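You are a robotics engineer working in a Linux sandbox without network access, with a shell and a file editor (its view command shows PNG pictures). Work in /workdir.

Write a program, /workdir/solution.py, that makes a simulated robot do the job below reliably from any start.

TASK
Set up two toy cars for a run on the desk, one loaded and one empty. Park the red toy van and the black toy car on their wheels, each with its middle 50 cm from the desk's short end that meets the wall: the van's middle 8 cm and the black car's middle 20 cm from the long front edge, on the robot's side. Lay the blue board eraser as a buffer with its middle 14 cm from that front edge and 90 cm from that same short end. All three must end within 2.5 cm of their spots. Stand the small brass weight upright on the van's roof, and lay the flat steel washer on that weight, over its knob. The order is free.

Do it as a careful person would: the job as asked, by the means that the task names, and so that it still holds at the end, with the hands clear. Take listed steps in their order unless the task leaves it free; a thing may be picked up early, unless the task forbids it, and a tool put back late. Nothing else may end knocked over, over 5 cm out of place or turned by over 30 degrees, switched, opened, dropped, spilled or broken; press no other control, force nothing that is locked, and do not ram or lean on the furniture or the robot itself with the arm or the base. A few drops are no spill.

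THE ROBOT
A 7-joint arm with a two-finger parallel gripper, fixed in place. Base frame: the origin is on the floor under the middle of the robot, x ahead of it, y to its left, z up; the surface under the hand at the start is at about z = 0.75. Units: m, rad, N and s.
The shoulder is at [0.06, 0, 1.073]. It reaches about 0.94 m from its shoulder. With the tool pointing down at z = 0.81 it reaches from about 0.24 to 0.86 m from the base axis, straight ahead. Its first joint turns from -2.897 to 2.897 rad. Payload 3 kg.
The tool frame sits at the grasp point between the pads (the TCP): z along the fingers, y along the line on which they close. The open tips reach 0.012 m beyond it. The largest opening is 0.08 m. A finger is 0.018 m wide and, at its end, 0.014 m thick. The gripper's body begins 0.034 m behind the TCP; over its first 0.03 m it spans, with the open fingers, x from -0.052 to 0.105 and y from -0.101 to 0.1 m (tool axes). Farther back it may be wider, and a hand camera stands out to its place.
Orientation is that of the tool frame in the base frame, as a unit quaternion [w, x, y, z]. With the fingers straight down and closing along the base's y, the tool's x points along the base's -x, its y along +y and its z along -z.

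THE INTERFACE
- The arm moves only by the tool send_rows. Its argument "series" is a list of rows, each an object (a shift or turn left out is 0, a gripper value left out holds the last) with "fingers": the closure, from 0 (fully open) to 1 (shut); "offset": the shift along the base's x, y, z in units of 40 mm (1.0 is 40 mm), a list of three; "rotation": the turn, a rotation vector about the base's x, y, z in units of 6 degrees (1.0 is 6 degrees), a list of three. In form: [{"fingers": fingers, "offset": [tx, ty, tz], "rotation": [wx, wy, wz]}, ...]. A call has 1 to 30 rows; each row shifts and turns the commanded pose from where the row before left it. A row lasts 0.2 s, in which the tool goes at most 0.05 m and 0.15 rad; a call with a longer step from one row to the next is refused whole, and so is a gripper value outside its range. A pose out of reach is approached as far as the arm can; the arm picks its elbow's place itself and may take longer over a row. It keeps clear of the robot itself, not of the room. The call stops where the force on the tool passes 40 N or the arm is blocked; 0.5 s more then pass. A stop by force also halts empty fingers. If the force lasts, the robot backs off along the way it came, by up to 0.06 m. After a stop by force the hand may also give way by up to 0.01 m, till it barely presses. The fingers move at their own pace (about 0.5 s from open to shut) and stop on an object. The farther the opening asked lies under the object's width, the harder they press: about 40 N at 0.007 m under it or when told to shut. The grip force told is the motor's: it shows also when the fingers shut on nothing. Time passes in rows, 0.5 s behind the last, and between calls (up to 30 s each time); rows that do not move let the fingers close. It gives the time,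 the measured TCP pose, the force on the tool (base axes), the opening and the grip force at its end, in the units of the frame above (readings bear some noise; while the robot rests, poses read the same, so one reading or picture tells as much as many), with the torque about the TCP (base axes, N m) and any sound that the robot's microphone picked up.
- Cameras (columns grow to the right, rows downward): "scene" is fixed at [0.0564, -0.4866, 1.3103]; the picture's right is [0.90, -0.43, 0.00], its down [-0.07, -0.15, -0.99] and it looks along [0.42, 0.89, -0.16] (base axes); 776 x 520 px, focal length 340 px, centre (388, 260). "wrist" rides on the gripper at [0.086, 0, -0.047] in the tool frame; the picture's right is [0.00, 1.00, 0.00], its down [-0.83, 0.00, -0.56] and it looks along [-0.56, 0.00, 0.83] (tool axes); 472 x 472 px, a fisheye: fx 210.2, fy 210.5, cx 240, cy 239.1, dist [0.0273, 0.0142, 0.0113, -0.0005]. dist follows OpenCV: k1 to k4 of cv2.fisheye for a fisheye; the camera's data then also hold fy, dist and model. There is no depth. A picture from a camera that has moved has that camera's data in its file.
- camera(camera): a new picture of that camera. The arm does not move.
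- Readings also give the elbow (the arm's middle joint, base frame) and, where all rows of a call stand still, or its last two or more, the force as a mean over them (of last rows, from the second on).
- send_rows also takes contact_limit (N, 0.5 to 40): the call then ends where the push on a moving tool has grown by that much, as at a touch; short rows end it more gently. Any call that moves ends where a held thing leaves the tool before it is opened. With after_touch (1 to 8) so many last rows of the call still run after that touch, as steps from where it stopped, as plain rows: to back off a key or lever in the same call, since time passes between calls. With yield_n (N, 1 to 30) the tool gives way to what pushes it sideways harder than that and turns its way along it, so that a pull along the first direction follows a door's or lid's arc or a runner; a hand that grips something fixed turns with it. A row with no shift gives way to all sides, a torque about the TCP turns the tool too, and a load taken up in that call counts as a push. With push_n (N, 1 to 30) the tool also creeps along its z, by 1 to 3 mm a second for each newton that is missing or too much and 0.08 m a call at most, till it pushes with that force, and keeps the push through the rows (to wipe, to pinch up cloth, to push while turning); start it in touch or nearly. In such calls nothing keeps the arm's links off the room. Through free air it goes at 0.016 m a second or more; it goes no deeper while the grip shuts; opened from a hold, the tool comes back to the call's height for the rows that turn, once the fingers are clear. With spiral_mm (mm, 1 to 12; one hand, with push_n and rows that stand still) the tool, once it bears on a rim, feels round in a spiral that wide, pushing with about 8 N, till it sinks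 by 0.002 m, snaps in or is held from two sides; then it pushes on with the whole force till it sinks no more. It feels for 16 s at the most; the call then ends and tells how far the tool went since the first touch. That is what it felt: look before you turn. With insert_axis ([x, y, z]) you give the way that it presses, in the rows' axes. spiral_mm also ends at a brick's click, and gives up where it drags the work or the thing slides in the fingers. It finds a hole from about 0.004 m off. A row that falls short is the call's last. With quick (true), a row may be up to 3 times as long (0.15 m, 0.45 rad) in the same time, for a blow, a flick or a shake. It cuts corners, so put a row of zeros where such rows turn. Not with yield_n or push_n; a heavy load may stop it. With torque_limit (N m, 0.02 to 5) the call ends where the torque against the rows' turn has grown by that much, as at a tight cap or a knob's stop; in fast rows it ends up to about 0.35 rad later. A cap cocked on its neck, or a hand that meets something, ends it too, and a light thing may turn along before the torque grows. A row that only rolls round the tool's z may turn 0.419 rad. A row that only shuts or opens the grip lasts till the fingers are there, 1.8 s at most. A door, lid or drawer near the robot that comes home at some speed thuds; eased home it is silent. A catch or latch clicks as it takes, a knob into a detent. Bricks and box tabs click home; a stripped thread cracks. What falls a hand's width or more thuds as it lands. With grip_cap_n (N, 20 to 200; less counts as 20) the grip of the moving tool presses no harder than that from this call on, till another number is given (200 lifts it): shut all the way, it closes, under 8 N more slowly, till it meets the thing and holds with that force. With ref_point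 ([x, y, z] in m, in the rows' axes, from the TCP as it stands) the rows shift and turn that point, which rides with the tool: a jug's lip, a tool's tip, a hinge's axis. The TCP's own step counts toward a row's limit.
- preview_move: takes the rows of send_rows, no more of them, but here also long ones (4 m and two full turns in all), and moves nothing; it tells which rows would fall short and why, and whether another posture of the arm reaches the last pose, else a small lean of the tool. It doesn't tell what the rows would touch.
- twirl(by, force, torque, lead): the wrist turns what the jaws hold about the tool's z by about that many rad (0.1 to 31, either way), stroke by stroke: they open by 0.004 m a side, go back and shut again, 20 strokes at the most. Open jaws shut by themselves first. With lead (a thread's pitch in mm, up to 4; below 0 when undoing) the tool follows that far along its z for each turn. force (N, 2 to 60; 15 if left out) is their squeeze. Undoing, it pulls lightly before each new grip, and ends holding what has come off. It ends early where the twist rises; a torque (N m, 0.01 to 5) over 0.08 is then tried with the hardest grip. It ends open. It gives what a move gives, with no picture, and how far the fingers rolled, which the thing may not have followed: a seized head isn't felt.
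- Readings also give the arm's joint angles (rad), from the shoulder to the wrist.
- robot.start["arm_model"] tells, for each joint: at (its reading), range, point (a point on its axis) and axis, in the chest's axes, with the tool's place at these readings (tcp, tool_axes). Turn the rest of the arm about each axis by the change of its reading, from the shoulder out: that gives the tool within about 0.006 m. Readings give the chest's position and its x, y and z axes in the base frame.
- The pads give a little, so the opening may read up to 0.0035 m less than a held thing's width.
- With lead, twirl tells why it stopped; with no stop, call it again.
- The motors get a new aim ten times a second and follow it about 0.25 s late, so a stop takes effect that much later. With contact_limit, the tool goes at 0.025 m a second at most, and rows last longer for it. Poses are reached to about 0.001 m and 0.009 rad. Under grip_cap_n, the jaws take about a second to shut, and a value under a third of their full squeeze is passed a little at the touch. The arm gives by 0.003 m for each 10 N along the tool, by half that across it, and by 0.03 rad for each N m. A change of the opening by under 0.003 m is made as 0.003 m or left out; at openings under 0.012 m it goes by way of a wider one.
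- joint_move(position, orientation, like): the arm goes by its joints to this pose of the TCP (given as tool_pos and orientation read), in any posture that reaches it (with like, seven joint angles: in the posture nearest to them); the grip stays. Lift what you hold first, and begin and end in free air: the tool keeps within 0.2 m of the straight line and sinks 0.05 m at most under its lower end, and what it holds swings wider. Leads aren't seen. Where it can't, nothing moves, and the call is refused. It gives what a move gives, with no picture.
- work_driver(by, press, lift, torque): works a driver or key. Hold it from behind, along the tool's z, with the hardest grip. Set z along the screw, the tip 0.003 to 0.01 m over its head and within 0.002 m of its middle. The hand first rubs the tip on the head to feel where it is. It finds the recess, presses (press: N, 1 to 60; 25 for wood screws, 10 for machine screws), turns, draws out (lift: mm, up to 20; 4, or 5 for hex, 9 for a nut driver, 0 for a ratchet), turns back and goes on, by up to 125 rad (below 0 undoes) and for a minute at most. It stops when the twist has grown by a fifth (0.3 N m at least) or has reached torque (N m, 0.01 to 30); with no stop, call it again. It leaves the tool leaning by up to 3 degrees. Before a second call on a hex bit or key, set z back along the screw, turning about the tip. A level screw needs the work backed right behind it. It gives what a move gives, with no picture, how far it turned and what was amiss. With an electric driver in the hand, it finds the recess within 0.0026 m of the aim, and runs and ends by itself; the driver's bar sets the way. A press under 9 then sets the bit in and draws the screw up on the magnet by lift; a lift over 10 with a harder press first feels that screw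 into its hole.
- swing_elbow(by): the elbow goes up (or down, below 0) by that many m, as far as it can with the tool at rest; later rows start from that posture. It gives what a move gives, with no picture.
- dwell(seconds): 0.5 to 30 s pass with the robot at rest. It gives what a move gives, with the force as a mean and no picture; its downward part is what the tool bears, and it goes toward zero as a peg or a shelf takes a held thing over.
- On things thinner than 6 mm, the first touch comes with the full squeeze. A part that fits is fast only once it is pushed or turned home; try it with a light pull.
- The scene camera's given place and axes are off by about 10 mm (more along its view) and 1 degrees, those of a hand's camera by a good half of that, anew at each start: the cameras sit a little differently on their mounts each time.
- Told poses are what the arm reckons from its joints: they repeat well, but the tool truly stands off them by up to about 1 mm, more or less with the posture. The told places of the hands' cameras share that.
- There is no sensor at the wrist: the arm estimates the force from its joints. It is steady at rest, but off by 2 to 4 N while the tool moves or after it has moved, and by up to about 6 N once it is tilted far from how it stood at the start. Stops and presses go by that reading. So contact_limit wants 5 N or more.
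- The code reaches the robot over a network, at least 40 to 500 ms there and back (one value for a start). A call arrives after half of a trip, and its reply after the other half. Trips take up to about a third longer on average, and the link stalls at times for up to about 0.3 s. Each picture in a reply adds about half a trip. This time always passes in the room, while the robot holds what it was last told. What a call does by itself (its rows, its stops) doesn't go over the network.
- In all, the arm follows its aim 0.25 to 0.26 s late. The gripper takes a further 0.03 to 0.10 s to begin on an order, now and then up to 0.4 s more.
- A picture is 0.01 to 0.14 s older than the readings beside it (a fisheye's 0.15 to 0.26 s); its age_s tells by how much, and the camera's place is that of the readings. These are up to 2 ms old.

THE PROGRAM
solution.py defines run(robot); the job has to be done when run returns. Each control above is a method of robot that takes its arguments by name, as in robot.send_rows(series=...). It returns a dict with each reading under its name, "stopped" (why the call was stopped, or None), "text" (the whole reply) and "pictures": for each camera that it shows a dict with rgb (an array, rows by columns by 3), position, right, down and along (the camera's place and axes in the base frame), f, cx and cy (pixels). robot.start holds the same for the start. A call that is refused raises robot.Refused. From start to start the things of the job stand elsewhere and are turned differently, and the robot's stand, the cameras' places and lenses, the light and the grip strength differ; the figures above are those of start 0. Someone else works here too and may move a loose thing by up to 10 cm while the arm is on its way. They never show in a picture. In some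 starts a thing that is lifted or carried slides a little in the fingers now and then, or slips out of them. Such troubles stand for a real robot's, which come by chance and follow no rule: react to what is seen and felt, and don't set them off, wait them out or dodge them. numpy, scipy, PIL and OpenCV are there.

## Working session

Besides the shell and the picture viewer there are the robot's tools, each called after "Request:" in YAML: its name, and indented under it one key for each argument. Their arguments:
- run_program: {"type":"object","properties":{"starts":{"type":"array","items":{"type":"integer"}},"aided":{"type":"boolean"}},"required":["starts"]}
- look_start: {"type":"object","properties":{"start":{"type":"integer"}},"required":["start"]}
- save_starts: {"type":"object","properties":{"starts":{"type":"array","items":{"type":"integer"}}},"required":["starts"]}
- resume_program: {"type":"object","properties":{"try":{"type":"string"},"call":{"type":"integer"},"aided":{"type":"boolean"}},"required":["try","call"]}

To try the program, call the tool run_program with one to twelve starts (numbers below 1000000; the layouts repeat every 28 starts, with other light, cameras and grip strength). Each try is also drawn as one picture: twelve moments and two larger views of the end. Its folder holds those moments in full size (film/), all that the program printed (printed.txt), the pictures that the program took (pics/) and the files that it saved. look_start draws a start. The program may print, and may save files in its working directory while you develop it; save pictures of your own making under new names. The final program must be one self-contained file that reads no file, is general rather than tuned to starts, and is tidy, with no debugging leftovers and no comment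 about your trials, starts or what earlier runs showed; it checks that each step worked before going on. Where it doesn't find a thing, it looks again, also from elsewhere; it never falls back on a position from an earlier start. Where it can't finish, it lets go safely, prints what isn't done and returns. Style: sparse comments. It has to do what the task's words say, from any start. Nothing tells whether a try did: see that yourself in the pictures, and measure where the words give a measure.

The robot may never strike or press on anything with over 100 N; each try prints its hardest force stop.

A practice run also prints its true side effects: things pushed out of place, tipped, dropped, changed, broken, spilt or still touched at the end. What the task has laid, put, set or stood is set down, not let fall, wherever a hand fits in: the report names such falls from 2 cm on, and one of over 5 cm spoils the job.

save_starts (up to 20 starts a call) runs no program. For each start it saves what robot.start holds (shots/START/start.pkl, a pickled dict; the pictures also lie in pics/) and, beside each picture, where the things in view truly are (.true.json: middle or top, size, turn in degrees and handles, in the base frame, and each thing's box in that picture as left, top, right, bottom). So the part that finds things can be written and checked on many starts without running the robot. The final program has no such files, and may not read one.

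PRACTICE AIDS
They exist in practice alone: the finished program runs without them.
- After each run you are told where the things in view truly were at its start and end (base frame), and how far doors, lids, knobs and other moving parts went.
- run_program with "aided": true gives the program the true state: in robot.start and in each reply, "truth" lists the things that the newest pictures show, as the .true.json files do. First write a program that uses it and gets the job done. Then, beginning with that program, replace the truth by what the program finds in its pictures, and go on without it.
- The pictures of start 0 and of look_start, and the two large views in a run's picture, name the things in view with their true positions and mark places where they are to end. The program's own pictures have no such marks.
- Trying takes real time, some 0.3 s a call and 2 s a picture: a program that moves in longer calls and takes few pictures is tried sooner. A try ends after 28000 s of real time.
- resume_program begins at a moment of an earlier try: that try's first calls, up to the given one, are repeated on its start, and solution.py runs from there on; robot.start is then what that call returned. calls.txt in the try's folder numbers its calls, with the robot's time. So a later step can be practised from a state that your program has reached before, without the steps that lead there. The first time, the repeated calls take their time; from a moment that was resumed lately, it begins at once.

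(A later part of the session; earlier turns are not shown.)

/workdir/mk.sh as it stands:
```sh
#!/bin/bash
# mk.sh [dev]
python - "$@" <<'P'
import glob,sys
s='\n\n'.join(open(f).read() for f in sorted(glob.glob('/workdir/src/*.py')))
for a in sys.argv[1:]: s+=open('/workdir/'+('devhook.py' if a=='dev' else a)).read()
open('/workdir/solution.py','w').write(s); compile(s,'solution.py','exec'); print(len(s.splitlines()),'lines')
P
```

View /workdir/runs/041_start34242/film.png

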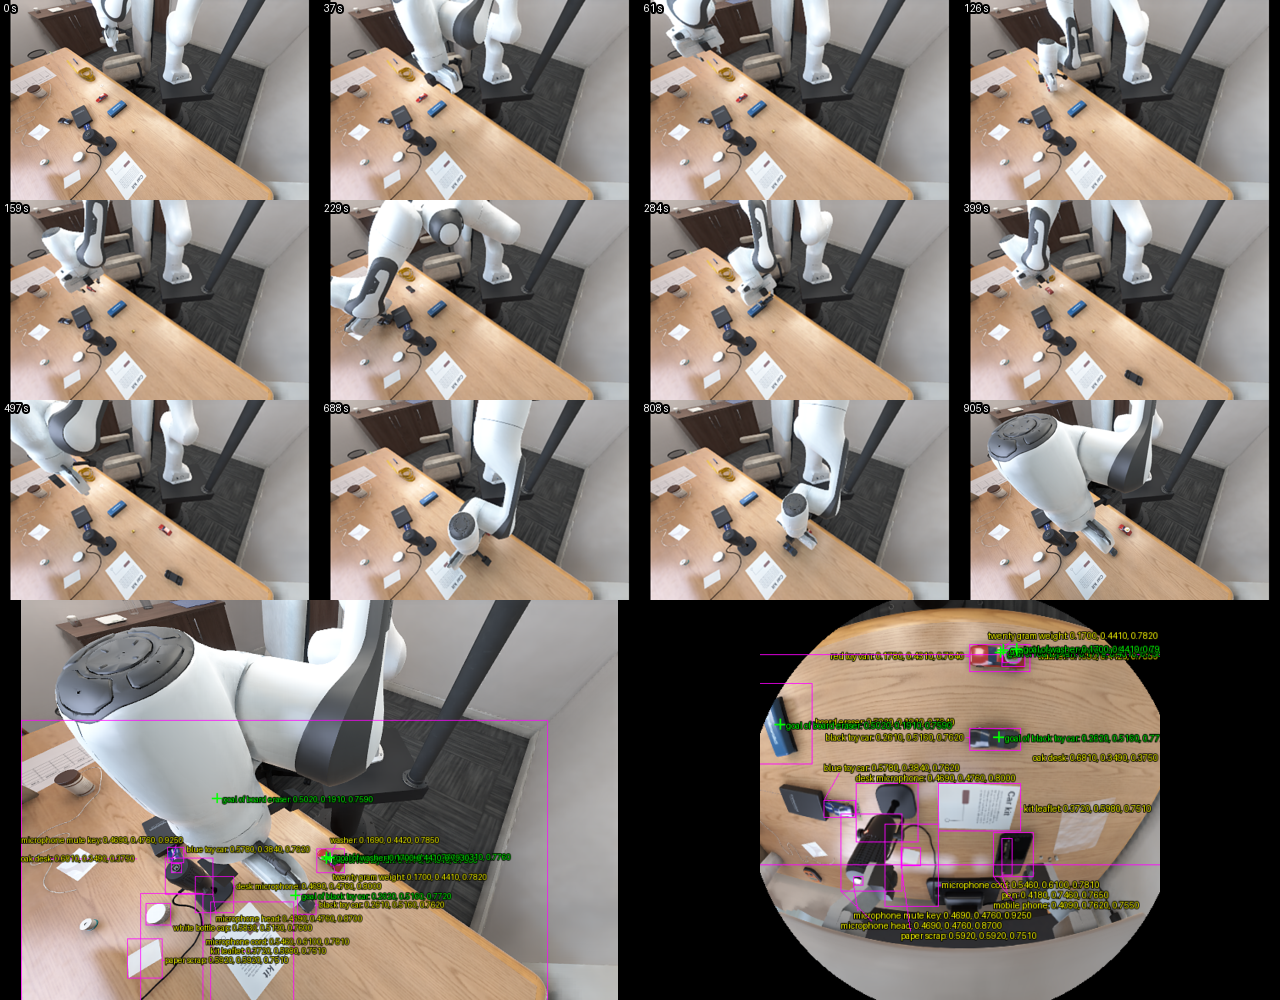

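```bash
cd /workdir && cat src/a_view.py src/b_desk.py src/c_spot.py
```

```text
"""Park two toy cars and an eraser on the desk, and load the van with a weight and a washer."""
import itertools

import cv2
import numpy as np
from scipy import ndimage
from scipy.optimize import least_squares, minimize
from scipy.sparse import csr_matrix
from scipy.sparse.csgraph import dijkstra
from scipy.spatial.transform import Rotation

TOP = 0.75
TIP = 0.012
LENS = np.array([0.0857, 0.0, -0.0467])


def heading(deg):
    return np.array([np.cos(np.radians(deg)), np.sin(np.radians(deg))])


def bearing(vec):
    return float(np.degrees(np.arctan2(vec[1], vec[0])))


def wrap(deg, about=0.0, period=360.0):
    return (deg - about + period / 2) % period - period / 2 + about


def attitude(yaw, tilt=0.0):
    """Tool axes: the camera looks toward `yaw`, and `tilt` leans the hand that way."""
    return Rotation.from_euler("ZY", [yaw, tilt], degrees=True).as_matrix() @ np.diag([-1.0, 1.0, -1.0])


def from_quaternion(q):
    return Rotation.from_quat([q[1], q[2], q[3], q[0]]).as_matrix()


def corners(xs, ys, zs):
    return np.array(list(itertools.product(xs, ys, zs)), float)


def lifted(xy, z):
    xy = np.asarray(xy, float)
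    return np.concatenate([xy, np.broadcast_to(z, xy.shape[:-1])[..., None]], -1)


def blur(image, sigma):
    return cv2.GaussianBlur(image, (0, 0), sigma)


def ramp(x, zero, one):
    return np.clip((x - zero) / (one - zero), 0, 1)


def grid(centre, half_x, half_y, step, yaw=0.0):
    """Points of a level raster; columns run along `yaw`."""
    nx, ny = round(half_x / step), round(half_y / step)
    a, b = np.meshgrid(np.arange(-nx, nx + 1) * step, np.arange(-ny, ny + 1) * step)
    return np.asarray(centre[:2]) + a[..., None] * heading(yaw) + b[..., None] * heading(yaw + 90)


class View:
    """A wrist picture. `mount` is the shared correction of the camera's place and turn."""

    def __init__(self, picture, reading, mount, shift):
        self.rgb = blur(picture["rgb"].astype(np.float32), 0.6)
        self.focal = np.array([picture["f"], picture["fy"]])
        self.centre = np.array([picture["cx"], picture["cy"]])
        self.dist = np.asarray(picture["dist"], float)
        axes = np.array([picture["right"], picture["down"], picture["along"]]).T
        self.told_axes = Rotation.from_matrix(axes).as_matrix()
        self.told_place = picture["position"] + shift
        self.mount = mount
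        self.tcp = np.array(reading["tool_pos"])
        self.tool = from_quaternion(reading["orientation"])
        self.opening = reading["gripper_width"]
        self.clear = self.find_clear()
        self.classify()

    def pose(self, mount=None):
        mount = self.mount if mount is None else mount
        return (self.told_place + self.told_axes @ mount[:3],
                self.told_axes @ Rotation.from_rotvec(mount[3:]).as_matrix())

    def distort(self, angle):
        return angle * (1 + angle ** 2 * np.polyval(self.dist[::-1], angle ** 2))

    def project(self, points):
        place, axes = self.pose()
        d = (points - place) @ axes
        r = np.maximum(np.hypot(d[..., 0], d[..., 1]), 1e-9)
        scale = self.distort(np.arctan2(r, d[..., 2])) / r
        return (self.centre + self.focal * d[..., :2] * scale[..., None]).astype(np.float32)

    def rays(self, pixels):
        d = (pixels - self.centre) / self.focal
        r = np.maximum(np.linalg.norm(d, axis=-1), 1e-9)
        angles = np.linspace(0, 1.6, 800)
        angle = np.interp(r, self.distort(angles), angles)
        return lifted(d * (np.sin(angle) / r)[..., None], np.cos(angle))

    def land(self, rays, z=TOP, mount=None):
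        place, axes = self.pose(mount)
        d = rays @ axes.T
        return place[:2] + d[..., :2] * ((z - place[2]) / np.minimum(d[..., 2], -1e-3))[..., None]

    def sample(self, image, points):
        px = self.project(points)
        return cv2.remap(image, px[..., 0], px[..., 1], cv2.INTER_LINEAR)

    def shows(self, thing):
        """What share of the thing lies in plain view."""
        return self.sample(self.clear, thing.points()[None]).mean()

    def find_clear(self):
        """1 where the picture shows the room, 0 on the hand and outside the lens's circle."""
        rows, cols = self.rgb.shape[:2]
        mask = np.zeros((rows, cols), np.uint8)
        cv2.circle(mask, tuple(int(c) for c in self.centre), int(1.12 * self.focal[0]), 1, -1)
        mask[:3] = mask[:, :3] = mask[:, -3:] = 0
        pad = 0.002 if self.mount.any() else 0.009
        for side in (-1, 1):
            inner = self.opening / 2 - pad
            finger = np.vstack([
                corners([-0.009 - pad, 0.009 + pad], side * (inner + np.array([0, 0.015 + 2 * pad])), [TIP + pad, -0.008]),
                corners([-0.011 - pad, 0.011 + pad], side * (inner + np.array([0, 0.030 + 2 * pad])), [-0.022, -0.036])])
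            outline = cv2.convexHull(self.project(self.tcp + finger @ self.tool.T))
            cv2.fillConvexPoly(mask, outline.astype(np.int32), 0)
        edge = corners([0.022], np.linspace(-0.11, 0.11, 23), [-0.034 + pad])
        line = self.project(self.tcp + edge @ self.tool.T)
        cv2.fillPoly(mask, [np.vstack([line, [cols, line[-1, 1]], [cols, rows], [0, rows], [0, line[0, 1]]]).astype(np.int32)], 0)
        return mask.astype(np.float32)

    def classify(self):
        """Colours are taken relative to the desk's wood, which evens out light and colour cast."""
        log = np.log(self.rgb + 8)
        red, blue = log[..., 0] - log[..., 1], log[..., 1] - log[..., 2]
        usable = (self.clear > 0) & (self.rgb.max(-1) < 250) & (self.rgb[..., 0] > 90)
        woody = usable & (red > 0.08) & (red < 0.42) & (blue > 0.08) & (blue < 0.45)
        wood = np.median(log[woody], 0) if woody.sum() > 500 else np.log([208.0, 170.0, 136.0])
        self.log = log
        self.light = log[..., 1] - wood[1]
        self.red = red - (wood[0] - wood[1])
        self.yellow = blue - (wood[1] - wood[2])
        self.warmth = ((self.rgb[..., 0] - self.rgb[..., 2]) / (np.exp(wood[0]) - np.exp(wood[2]))).astype(np.float32)
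        self.glare = blur((ramp(self.light, 0.0, 0.15) * ramp(self.warmth, 0.7, 0.35)).astype(np.float32), 8)
        self.plain = (ramp(np.abs(self.red), 0.3, 0.2) * ramp(np.abs(self.yellow), 0.4, 0.3)
                      * ramp(self.light, -0.7, -0.5)).astype(np.float32)


def grain(view, points, step):
    """The fine pattern of the desk's top in a raster, and where it can be trusted."""
    ok = view.sample(view.clear * view.plain, lifted(points, TOP)) > 0.9
    place = view.pose()[0]
    ok &= np.linalg.norm(points - place[:2], axis=-1) < 1.3 * (place[2] - TOP)
    ok = cv2.erode(ok.astype(np.uint8), np.ones((7, 7), np.uint8)) > 0
    grey = view.sample(view.log.mean(-1), lifted(points, TOP))
    fine = blur(grey, 0.0008 / step) - blur(grey, 0.0035 / step)
    return fine / np.sqrt(blur(fine * fine, 0.012 / step) + 1e-5), ok


def match_patches(a, b, size, search):
    """Pixel pairs that show the same wood, each with the sharpness of its match."""
    (fine_a, ok_a), (fine_b, ok_b) = a, b
    whole = cv2.erode((ok_a & ok_b).astype(np.uint8), np.ones((2 * size + 1,) * 2, np.uint8))
    far = size + search
    found = []
    for r, c in np.argwhere(whole[far:-far:size, far:-far:size]) * size + far:
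        score = cv2.matchTemplate(fine_b[r - far:r + far + 1, c - far:c + far + 1],
                                  fine_a[r - size:r + size + 1, c - size:c + size + 1], cv2.TM_CCOEFF_NORMED)
        _, best, _, (i, j) = cv2.minMaxLoc(score)
        if best < 0.4 or min(i, j) == 0 or max(i, j) == 2 * search:
            continue
        s = score[j - 1:j + 2, i - 1:i + 2]
        cross = (s[0, 2] + s[2, 0] - s[0, 0] - s[2, 2]) / 4
        curve = np.array([[2 * s[1, 1] - s[1, 0] - s[1, 2], cross], [cross, 2 * s[1, 1] - s[0, 1] - s[2, 1]]])
        values, vectors = np.linalg.eigh(curve)
        if values[0] > 1e-4:
            shift = np.linalg.solve(curve, [(s[1, 2] - s[1, 0]) / 2, (s[2, 1] - s[0, 1]) / 2])
            weight = vectors * np.sqrt(values / values[1]) @ vectors.T * best
            found.append(([c, r], [c + i - search, r + j - search] + np.clip(shift, -1, 1), weight))
    return found


def calibrate(views, points, step, on_top):
    """Find how the camera sits on its mount from the wood seen with the hand turned different ways."""
    mount = views[0].mount
    spread = np.array([0.006] * 3 + [0.012] * 3)
    origin, along, across = points[0, 0], points[0, 1] - points[0, 0], points[1, 0] - points[0, 0]
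    for size, search, scale in ((24, 26, 0.003), (18, 8, 0.001), (14, 3, 0.0004), (14, 3, 0.0003)):
        rasters = [(fine, ok & on_top) for fine, ok in (grain(v, points, step) for v in views)]
        pairs = []
        for i, j in itertools.combinations(range(len(views)), 2):
            found = match_patches(rasters[i], rasters[j], size, search)
            if found:
                at_i, at_j, weight = (np.array(x) for x in zip(*found))
                rays = [views[k].rays(views[k].project(lifted(origin + at[:, :1] * along + at[:, 1:] * across, TOP)))
                        for k, at in ((i, at_i), (j, at_j))]
                pairs.append((views[i], views[j], *rays, weight @ np.array([along, across]) / step))

        def misfit(m):
            gaps = [np.einsum("nij,nj->ni", w, a.land(ra, TOP, m) - b.land(rb, TOP, m)).ravel()
                    for a, b, ra, rb, w in pairs]
            return np.concatenate(gaps + [m / spread * scale])

        mount[:] = least_squares(misfit, mount, loss="cauchy", f_scale=scale, x_scale=spread).x
class Desk:
    """Desk coordinates: u from the end at the wall, v from the front edge."""

    def __init__(self, corner, yaw):
        self.corner, self.yaw = np.asarray(corner, float), yaw
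        self.axes = np.array([heading(yaw), heading(yaw + 90)])

    def point(self, u, v):
        return self.corner + np.array([u, v]) @ self.axes

    def coords(self, xy):
        return (np.asarray(xy)[..., :2] - self.corner) @ self.axes.T


def warmth_map(views, points, z):
    total, weight = 0, 0
    for view in views:
        place = view.pose()[0]
        slant = np.linalg.norm(points - place[:2], axis=-1) / (place[2] - z)
        w = (view.sample(view.clear, lifted(points, z)) > 0.99) * (slant < 2) / (0.3 + slant ** 2) ** 2
        total = total + w * np.clip(view.sample(view.warmth, lifted(points, z)), 0, 1.3)
        weight = weight + w
    return np.where(weight > 0, total / np.maximum(weight, 1e-9), np.nan)


def rise(warmth, width, least):
    """For each row of a raster, how much more like wood the rows after it are than those before."""
    step = ndimage.correlate1d(warmth, np.r_[-np.ones(width), 0, np.ones(width)] / width, axis=0, cval=np.nan, mode="constant")
    seen = np.isfinite(step).sum(1)
    return np.nansum(step, 1) / np.maximum(seen, least)


def find_front_edge(views, near=None):
    """The desk's long edge as (direction along it, distance from the base axis, strength)."""
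    step = 0.004 if near is None else 0.001
    yaws = np.arange(-150, -20, 1.5) if near is None else near[0] + np.arange(-2.4, 2.5, 0.15)
    middle, half = (0.45, 0.32) if near is None else (near[1], 0.04)
    best = (0, 0, -1)
    for yaw in yaws:
        points = grid(middle * heading(yaw + 90), 0.6, 0.01, 0.01, yaw)[1] + \
            np.arange(-half, half, step)[:, None, None] * heading(yaw + 90)
        score = rise(warmth_map(views, points, TOP - 0.011), 4, 50)
        if score.max() > best[2]:
            best = (float(yaw), middle - half + step * score.argmax(), float(score.max()))
    return best


def find_end(views, yaw, distance):
    """The desk's end on the robot's left as (place along the front edge, strength)."""
    places = np.arange(-1.0, -0.1, 0.002)
    across = np.arange(0.03, 0.26, 0.005)
    points = places[:, None, None] * heading(yaw) + (distance + across)[None, :, None] * heading(yaw + 90)
    warmth = warmth_map(views, points, TOP - 0.006)
    score = np.minimum(rise(warmth, 3, 30), rise(warmth, 25, 30) + 0.2)
    return float(places[score.argmax()]), float(score.max())
VAN, CAR, ERASER, WEIGHT, WASHER = "red van", "black car", "eraser", "brass weight", "washer"
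SIZE = {VAN: (0.076, 0.030, 0.024), CAR: (0.076, 0.030, 0.020), ERASER: (0.110, 0.045, 0.028),
        WEIGHT: (0.016, 0.016, 0.0167), WASHER: (0.024, 0.024, 0.0025)}
CARS, ROUND = (VAN, CAR), (WEIGHT, WASHER)


def likeness(view, name):
    """For each pixel, how well its colour suits the thing."""
    if name == VAN:
        return ramp(view.red, 0.2, 0.55)
    if name == ERASER:
        return ramp(view.red, -0.35, -0.6) * ramp(view.yellow, -0.25, -0.45)
    if name == WEIGHT:
        return ramp(view.yellow - 1.5 * np.clip(view.red, -0.2, 0.5), 0.0, 0.45) * ramp(view.warmth, 0.3, 0.6)
    grey = ramp(view.warmth, 0.75, 0.2)
    if name == WASHER:
        return grey
    tinted = np.maximum(ramp(view.yellow, -0.42, -0.58), ramp(view.red, 0.3, 0.6))
    return grey * (0.3 + 0.7 * ramp(view.light, -0.3, -0.8)) * (1 - tinted)


def fuse(views, images, points, z, most=1.6):
    """The images laid on a level raster, steep sights without glare counting most; NaN where none sees it."""
    total, weight = 0, 0
    for view, image in zip(views, images):
        place = view.pose()[0]
        slant = np.linalg.norm(points - place[:2], axis=-1) / (place[2] - z)
        layers = np.dstack([image, view.clear, view.glare]).astype(np.float32)
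        value, clear, glare = np.moveaxis(view.sample(layers, lifted(points, z)), -1, 0)
        w = (clear > 0.99) * (slant < most) * ramp(glare, 1.02, 0.0) ** 3 / (0.5 + slant ** 2) ** 2
        total, weight = total + w * value, weight + w
    return np.where(weight > 0, total / np.maximum(weight, 1e-9), np.nan).astype(np.float32)


def average(image, region):
    return cv2.filter2D(image, -1, (region / region.sum()).astype(np.float32), borderType=cv2.BORDER_REPLICATE)


def match_block(image, step, length, width, yaw):
    a, b = np.moveaxis(grid([0, 0], 0.07, 0.07, step, -yaw), -1, 0)
    inside = (np.abs(a) < length / 2 - 0.002) & (np.abs(b) < width / 2 - 0.002)
    halves = [average(image, inside & (a * s >= 0)) for s in (-1, 1)]
    sides = [average(image, (np.abs(a) < length / 2) & (np.abs(b * s - width / 2 - 0.007) < 0.004)) for s in (-1, 1)]
    ends = average(image, (np.abs(np.abs(a) - length / 2 - 0.007) < 0.004) & (np.abs(b) < width / 2))
    return (np.minimum(*halves) + sum(halves)) / 3 - 0.5 * np.maximum(*sides) - 0.25 * sum(sides) - 0.5 * ends


def match_round(image, step, name):
    a, b = np.moveaxis(grid([0, 0], 0.022, 0.022, step), -1, 0)
    r = np.hypot(a, b)
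    sectors = [a * x + b * y > 0.7 * r for x, y in map(heading, range(0, 360, 45))]
    if name == WEIGHT:
        around = np.sort([average(image, s & (r > 0.012) & (r < 0.02)) for s in sectors], 0)
        return average(image, r < 0.0075) - 0.7 * around[-1] - 0.7 * around[-3]
    ring = np.array([average(image, s & (r > 0.0075) & (r < 0.011)) for s in sectors])
    around = np.array([average(image, s & (r > 0.0135) & (r < 0.017)) for s in sectors])
    return np.minimum(ring.min(0) - average(image, r < 0.005), np.sort(ring - around, 0)[2])


def sprawling(mask, step):
    """Where the mask belongs to a patch much too long for the weight, such as a measuring tape."""
    labels, _ = ndimage.label(ndimage.binary_dilation(mask, iterations=round(0.004 / step)))
    lengths = [step * np.hypot(*labels[box].shape) for box in ndimage.find_objects(labels)]
    return np.r_[0, lengths][labels] > 0.07


def spot(name, views, points, allowed, floor=TOP):
    """The likeliest place for the thing on a raster."""
    along = points[0, 1] - points[0, 0]
    step = np.linalg.norm(along)
    level = floor + (0.85 if name in (ERASER, WASHER) else 0.55) * SIZE[name][2]
    image = fuse(views, [likeness(v, name) for v in views], points, level)
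    seen = cv2.erode(np.isfinite(image).astype(np.uint8), np.ones((9, 9), np.uint8)) > 0
    image = np.nan_to_num(image)
    if name == WEIGHT:
        seen &= ~sprawling(image > 0.6, step)
    if name in ROUND:
        yaws, scores = [0], match_round(image, step, name)[None]
    else:
        yaws = np.arange(0, 180, 7.5)
        scores = np.array([match_block(image, step, *SIZE[name][:2], yaw) for yaw in yaws])
    best = np.where(allowed & seen, scores.max(0), -1)
    row, col = np.unravel_index(best.argmax(), best.shape)
    yaw = yaws[scores[:, row, col].argmax()] + bearing(along)
    return Thing(name, [*points[row, col], floor + SIZE[name][2] / 2], yaw, score=float(best[row, col]))
```

```bash
cd /workdir && cat src/d_fit.py; awk 'length>130' src/*.py
```

```text
def disc(radius, z):
    return lifted(radius * heading(np.arange(0, 360, 12)).T, z)


def slab(length, width, radius, z, shift=0.0):
    core = np.array([length / 2 - radius, width / 2 - radius])
    rim = heading(np.arange(0.1, 360, 14.99)).T
    sides = corners(np.linspace(-core[0], core[0], 9), [-width / 2, width / 2], [0])[:, :2]
    ends = corners([-length / 2, length / 2], np.linspace(-core[1], core[1], 5), [0])[:, :2]
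    return lifted(np.vstack([np.sign(rim) * core + radius * rim, sides, ends]) + [shift, 0], z)


# Convex parts about each thing's middle; -1 marks a hole.
SHAPE = {
    VAN: [(1, np.vstack([slab(0.073, 0.0255, 0.007, -0.009), slab(0.0755, 0.029, 0.007, -0.0037),
                         slab(0.036, 0.018, 0.003, 0.0115, -0.0135)]))],
    CAR: [(1, np.vstack([slab(0.074, 0.0273, 0.006, -0.007), slab(0.071, 0.0273, 0.006, 0.004),
                         slab(0.020, 0.020, 0.003, 0.0095)]))],
    ERASER: [(1, np.vstack([slab(0.109, 0.044, 0.002, -0.014), slab(0.109, 0.043, 0.006, 0.010)]))],
    WEIGHT: [(1, np.vstack([disc(0.0076, -0.0083), disc(0.0076, 0.002), disc(0.003, 0.0035)])),
             (1, np.vstack([disc(0.0035, 0.005), disc(0.0052, 0.0067), disc(0.0035, 0.0084)]))],
    WASHER: [(1, np.vstack([disc(0.0119, -0.00125), disc(0.0119, 0.00125)])), (-1, disc(0.0062, 0.0006))],
}


class Thing:
    """A thing's pose: its middle, then yaw, pitch and roll in degrees."""

    def __init__(self, name, place, yaw=0.0, pitch=0.0, roll=0.0, score=0.0):
        self.name, self.score = name, score
        self.place = np.array(place, float)
        self.yaw, self.pitch, self.roll = yaw, pitch, roll
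        self.axes = Rotation.from_euler("ZYX", [yaw, pitch, roll], degrees=True).as_matrix()
        self.xy = self.place[:2]
        self.lean = float(np.degrees(np.arccos(np.clip(self.axes[2, 2], -1, 1))))
        self.aloft = bool(self.place[2] > TOP + 0.02)

    def parts(self):
        return [(sign, self.place + points @ self.axes.T) for sign, points in SHAPE[self.name]]

    def points(self):
        return np.vstack([points for _, points in self.parts()])

    def distance(self, other):
        return np.linalg.norm(self.xy - other.xy)

    def is_near(self, other):
        """The same place, as far as a search by colour can tell; glare or a load may hide one end."""
        across = abs((self.xy - other.xy) @ heading(other.yaw + 90))
        return across < 0.015 and self.distance(other) < max(0.015, SIZE[self.name][0] / 3)


def standing(name, xy, yaw=0.0, floor=TOP):
    return Thing(name, [*xy, floor + SIZE[name][2] / 2], yaw)


def toppled(name, xy, *angles):
    return Thing(name, [*xy, TOP - Thing(name, np.zeros(3), *angles).points()[:, 2].min()], *angles)


def best_of(things):
    return max(things, key=lambda thing: thing.score)


def silhouette(view, name):
    """High on the thing and low on what lies around it."""
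    if name == WEIGHT:
        return likeness(view, name)
    if name == WASHER:
        return ramp(-view.red - view.yellow, -0.15, 0.5)
    return np.maximum(ramp(0.5 * np.abs(view.red) - view.yellow, 0.05, 0.4), ramp(view.light, -0.5, -1.0))


def outline(view, points):
    """Evenly spaced pixels on a convex part's outline, their outward directions and the outline's length."""
    hull = cv2.convexHull(view.project(points))[:, 0]
    hull = np.vstack([hull, hull[:1]])
    run = np.r_[0, np.cumsum(np.linalg.norm(np.diff(hull, axis=0), axis=1))]
    marks = np.linspace(0, run[-1], 64, endpoint=False)
    line = np.stack([np.interp(marks, run, hull[:, k]) for k in (0, 1)], 1)
    tangent = np.roll(line, -1, 0) - np.roll(line, 1, 0)
    return line, tangent[:, ::-1] * [1, -1] / np.maximum(np.linalg.norm(tangent, axis=1), 1e-6)[:, None], run[-1]


def outline_contrast(view, image, thing, swell=0.0):
    """How sharply the picture changes across the thing's outline."""
    parts = [(sign, *outline(view, points)) for sign, points in thing.parts()]
    total = weight = 0
    for sign, line, outward, length in parts:
        shown = np.full(len(line), length)
        for _, other, normals, _ in parts:
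            if other is not line and sign > 0:
                shown *= ramp((line @ normals.T - (other * normals).sum(1)).max(1), -1.0, 1.0)
        px = line + (np.array([-4, -2, -1, 1, 2, 4]) + sign * swell)[:, None, None] * outward
        values = ndimage.map_coordinates(image, [px[..., 1], px[..., 0]], order=1, cval=np.nan)
        total += sign * shown @ np.nan_to_num(np.array([1, 2, 3, -3, -2, -1]) / 6 @ values)
        weight += shown.sum()
    return total / weight


def fit(guess, views, free):
    """Move the guess till its outline lies on the pictures' edges; `free` picks from x, y, z, yaw, pitch, roll."""
    images = [np.where(v.clear > 0, silhouette(v, guess.name), np.nan) for v in views]
    start = np.r_[guess.place, guess.yaw, guess.pitch, guess.roll]
    units = np.diag([0.001, 0.001, 0.001, 3.0, 4.0, 4.0])[list(free)]

    def posed(x, score=0.0):
        state = start + x[:-1] @ units
        return Thing(guess.name, state[:3], *state[3:], score)

    def cost(x):
        thing = posed(x)
        return 0.01 * x[-1] ** 2 - np.mean([outline_contrast(v, image, thing, x[-1]) for v, image in zip(views, images)])

    seeds = [np.r_[a, b, np.zeros(len(free) - 1)] for a in range(-6, 7, 2) for b in range(-6, 7, 2)]
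    x = min(seeds, key=cost)
    for size in (1.5, 0.7):
        simplex = np.vstack([x, x + size * np.eye(len(x))])
        best = minimize(cost, x, method="Nelder-Mead", options=dict(initial_simplex=simplex, xatol=0.03, fatol=1e-4))
        x = best.x
    return posed(x, -best.fun)


def mean_over(name, views, thing, xs, ys, z):
    """How well a patch, given in the thing's own axes, has the colour of `name`."""
    points = thing.place + corners(xs, ys, [z])[None] @ thing.axes.T
    return float(np.mean([v.sample(likeness(v, name), points) for v in views]))


def shows_brass(views, thing, z):
    return mean_over(WEIGHT, views, thing, [-0.002, 0.002], [-0.002, 0.002], z) > 0.5


def facing(van, views):
    """The same van with its yaw toward its bonnet: the windscreen is neither red nor brass."""
    ahead, behind = (sum(mean_over(name, views, van, s * np.linspace(0.005, 0.013, 5), [-0.005, 0, 0.005], 0.009)
                         for name in (VAN, WEIGHT)) for s in (1, -1))
    return van if ahead < behind else fit(standing(VAN, van.xy, van.yaw + 180), views, (0, 1, 3))


def posture(car, views):
    """The same car on its wheels, a side or its roof, as its outline from both flanks has it."""
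    rests = [(0, 114), (0, -114), (12 * (car.name == CAR), 180)]
    guesses = [car] + [toppled(car.name, car.xy, car.yaw + turn, *rest) for turn in (0, 180) for rest in rests]
    return best_of(fit(guess, views, (0, 1, 3)) for guess in guesses)


def is_over(block, xy, margin=0.0):
    return bool(block) and all(np.abs((xy - block.xy) @ block.axes[:2, :2]) < np.array(SIZE[block.name][:2]) / 2 + margin)


def measure(guess, views, van):
    """The pose that best explains close pictures of a thing near the guess."""
    name, xy = guess.name, guess.xy
    if name == WASHER:
        poses = [fit(standing(name, xy), views[:1], (0, 1))]
        if len(views) > 1:
            leans = ((0, 0), (25, 0), (-25, 0), (0, 25), (0, -25))
            free = best_of(fit(Thing(name, [*xy, TOP + z], 0, *lean), views, (0, 1, 2, 4, 5))
                           for z in (0.005, 0.022, 0.036) for lean in leans)
            poses = [free] if free.place[2] > TOP + 0.004 else poses
    elif name == WEIGHT:
        floor = TOP + SIZE[VAN][2] * is_over(van, xy)
        upright = fit(standing(name, xy, 0, floor), views, (0, 1))
        lying = best_of(fit(Thing(name, [*xy, floor + 0.008], turn, 90), views, (0, 1, 3)) for turn in range(0, 360, 45))
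        # A circle suits a lying weight fairly well, too.
        poses = [lying if lying.score > 0.8 * upright.score else upright]
    else:
        poses = [fit(standing(name, xy + shift * heading(guess.yaw), guess.yaw + turn), views, (0, 1, 3))
                 for shift in np.linspace(-0.25, 0.25, 5) * SIZE[name][0] for turn in (-6, 0, 6)]
    return facing(best_of(poses), views) if name == VAN else best_of(poses)
```

```bash
cd /workdir && ./mk.sh && cp solution.py cand_042.py && rm -rf tmp/src_042 && cp -r src tmp/src_042 && python -c "
print([40012+29*k for k in [19,22,24,25,1,3,5,7,9,12,14,17]], 40012%28)"; grep -n "truth\|pickle\|open(" solution.py
```

```text
1385 lines
[40563, 40650, 40708, 40737, 40041, 40099, 40157, 40215, 40273, 40360, 40418, 40505] 0
```

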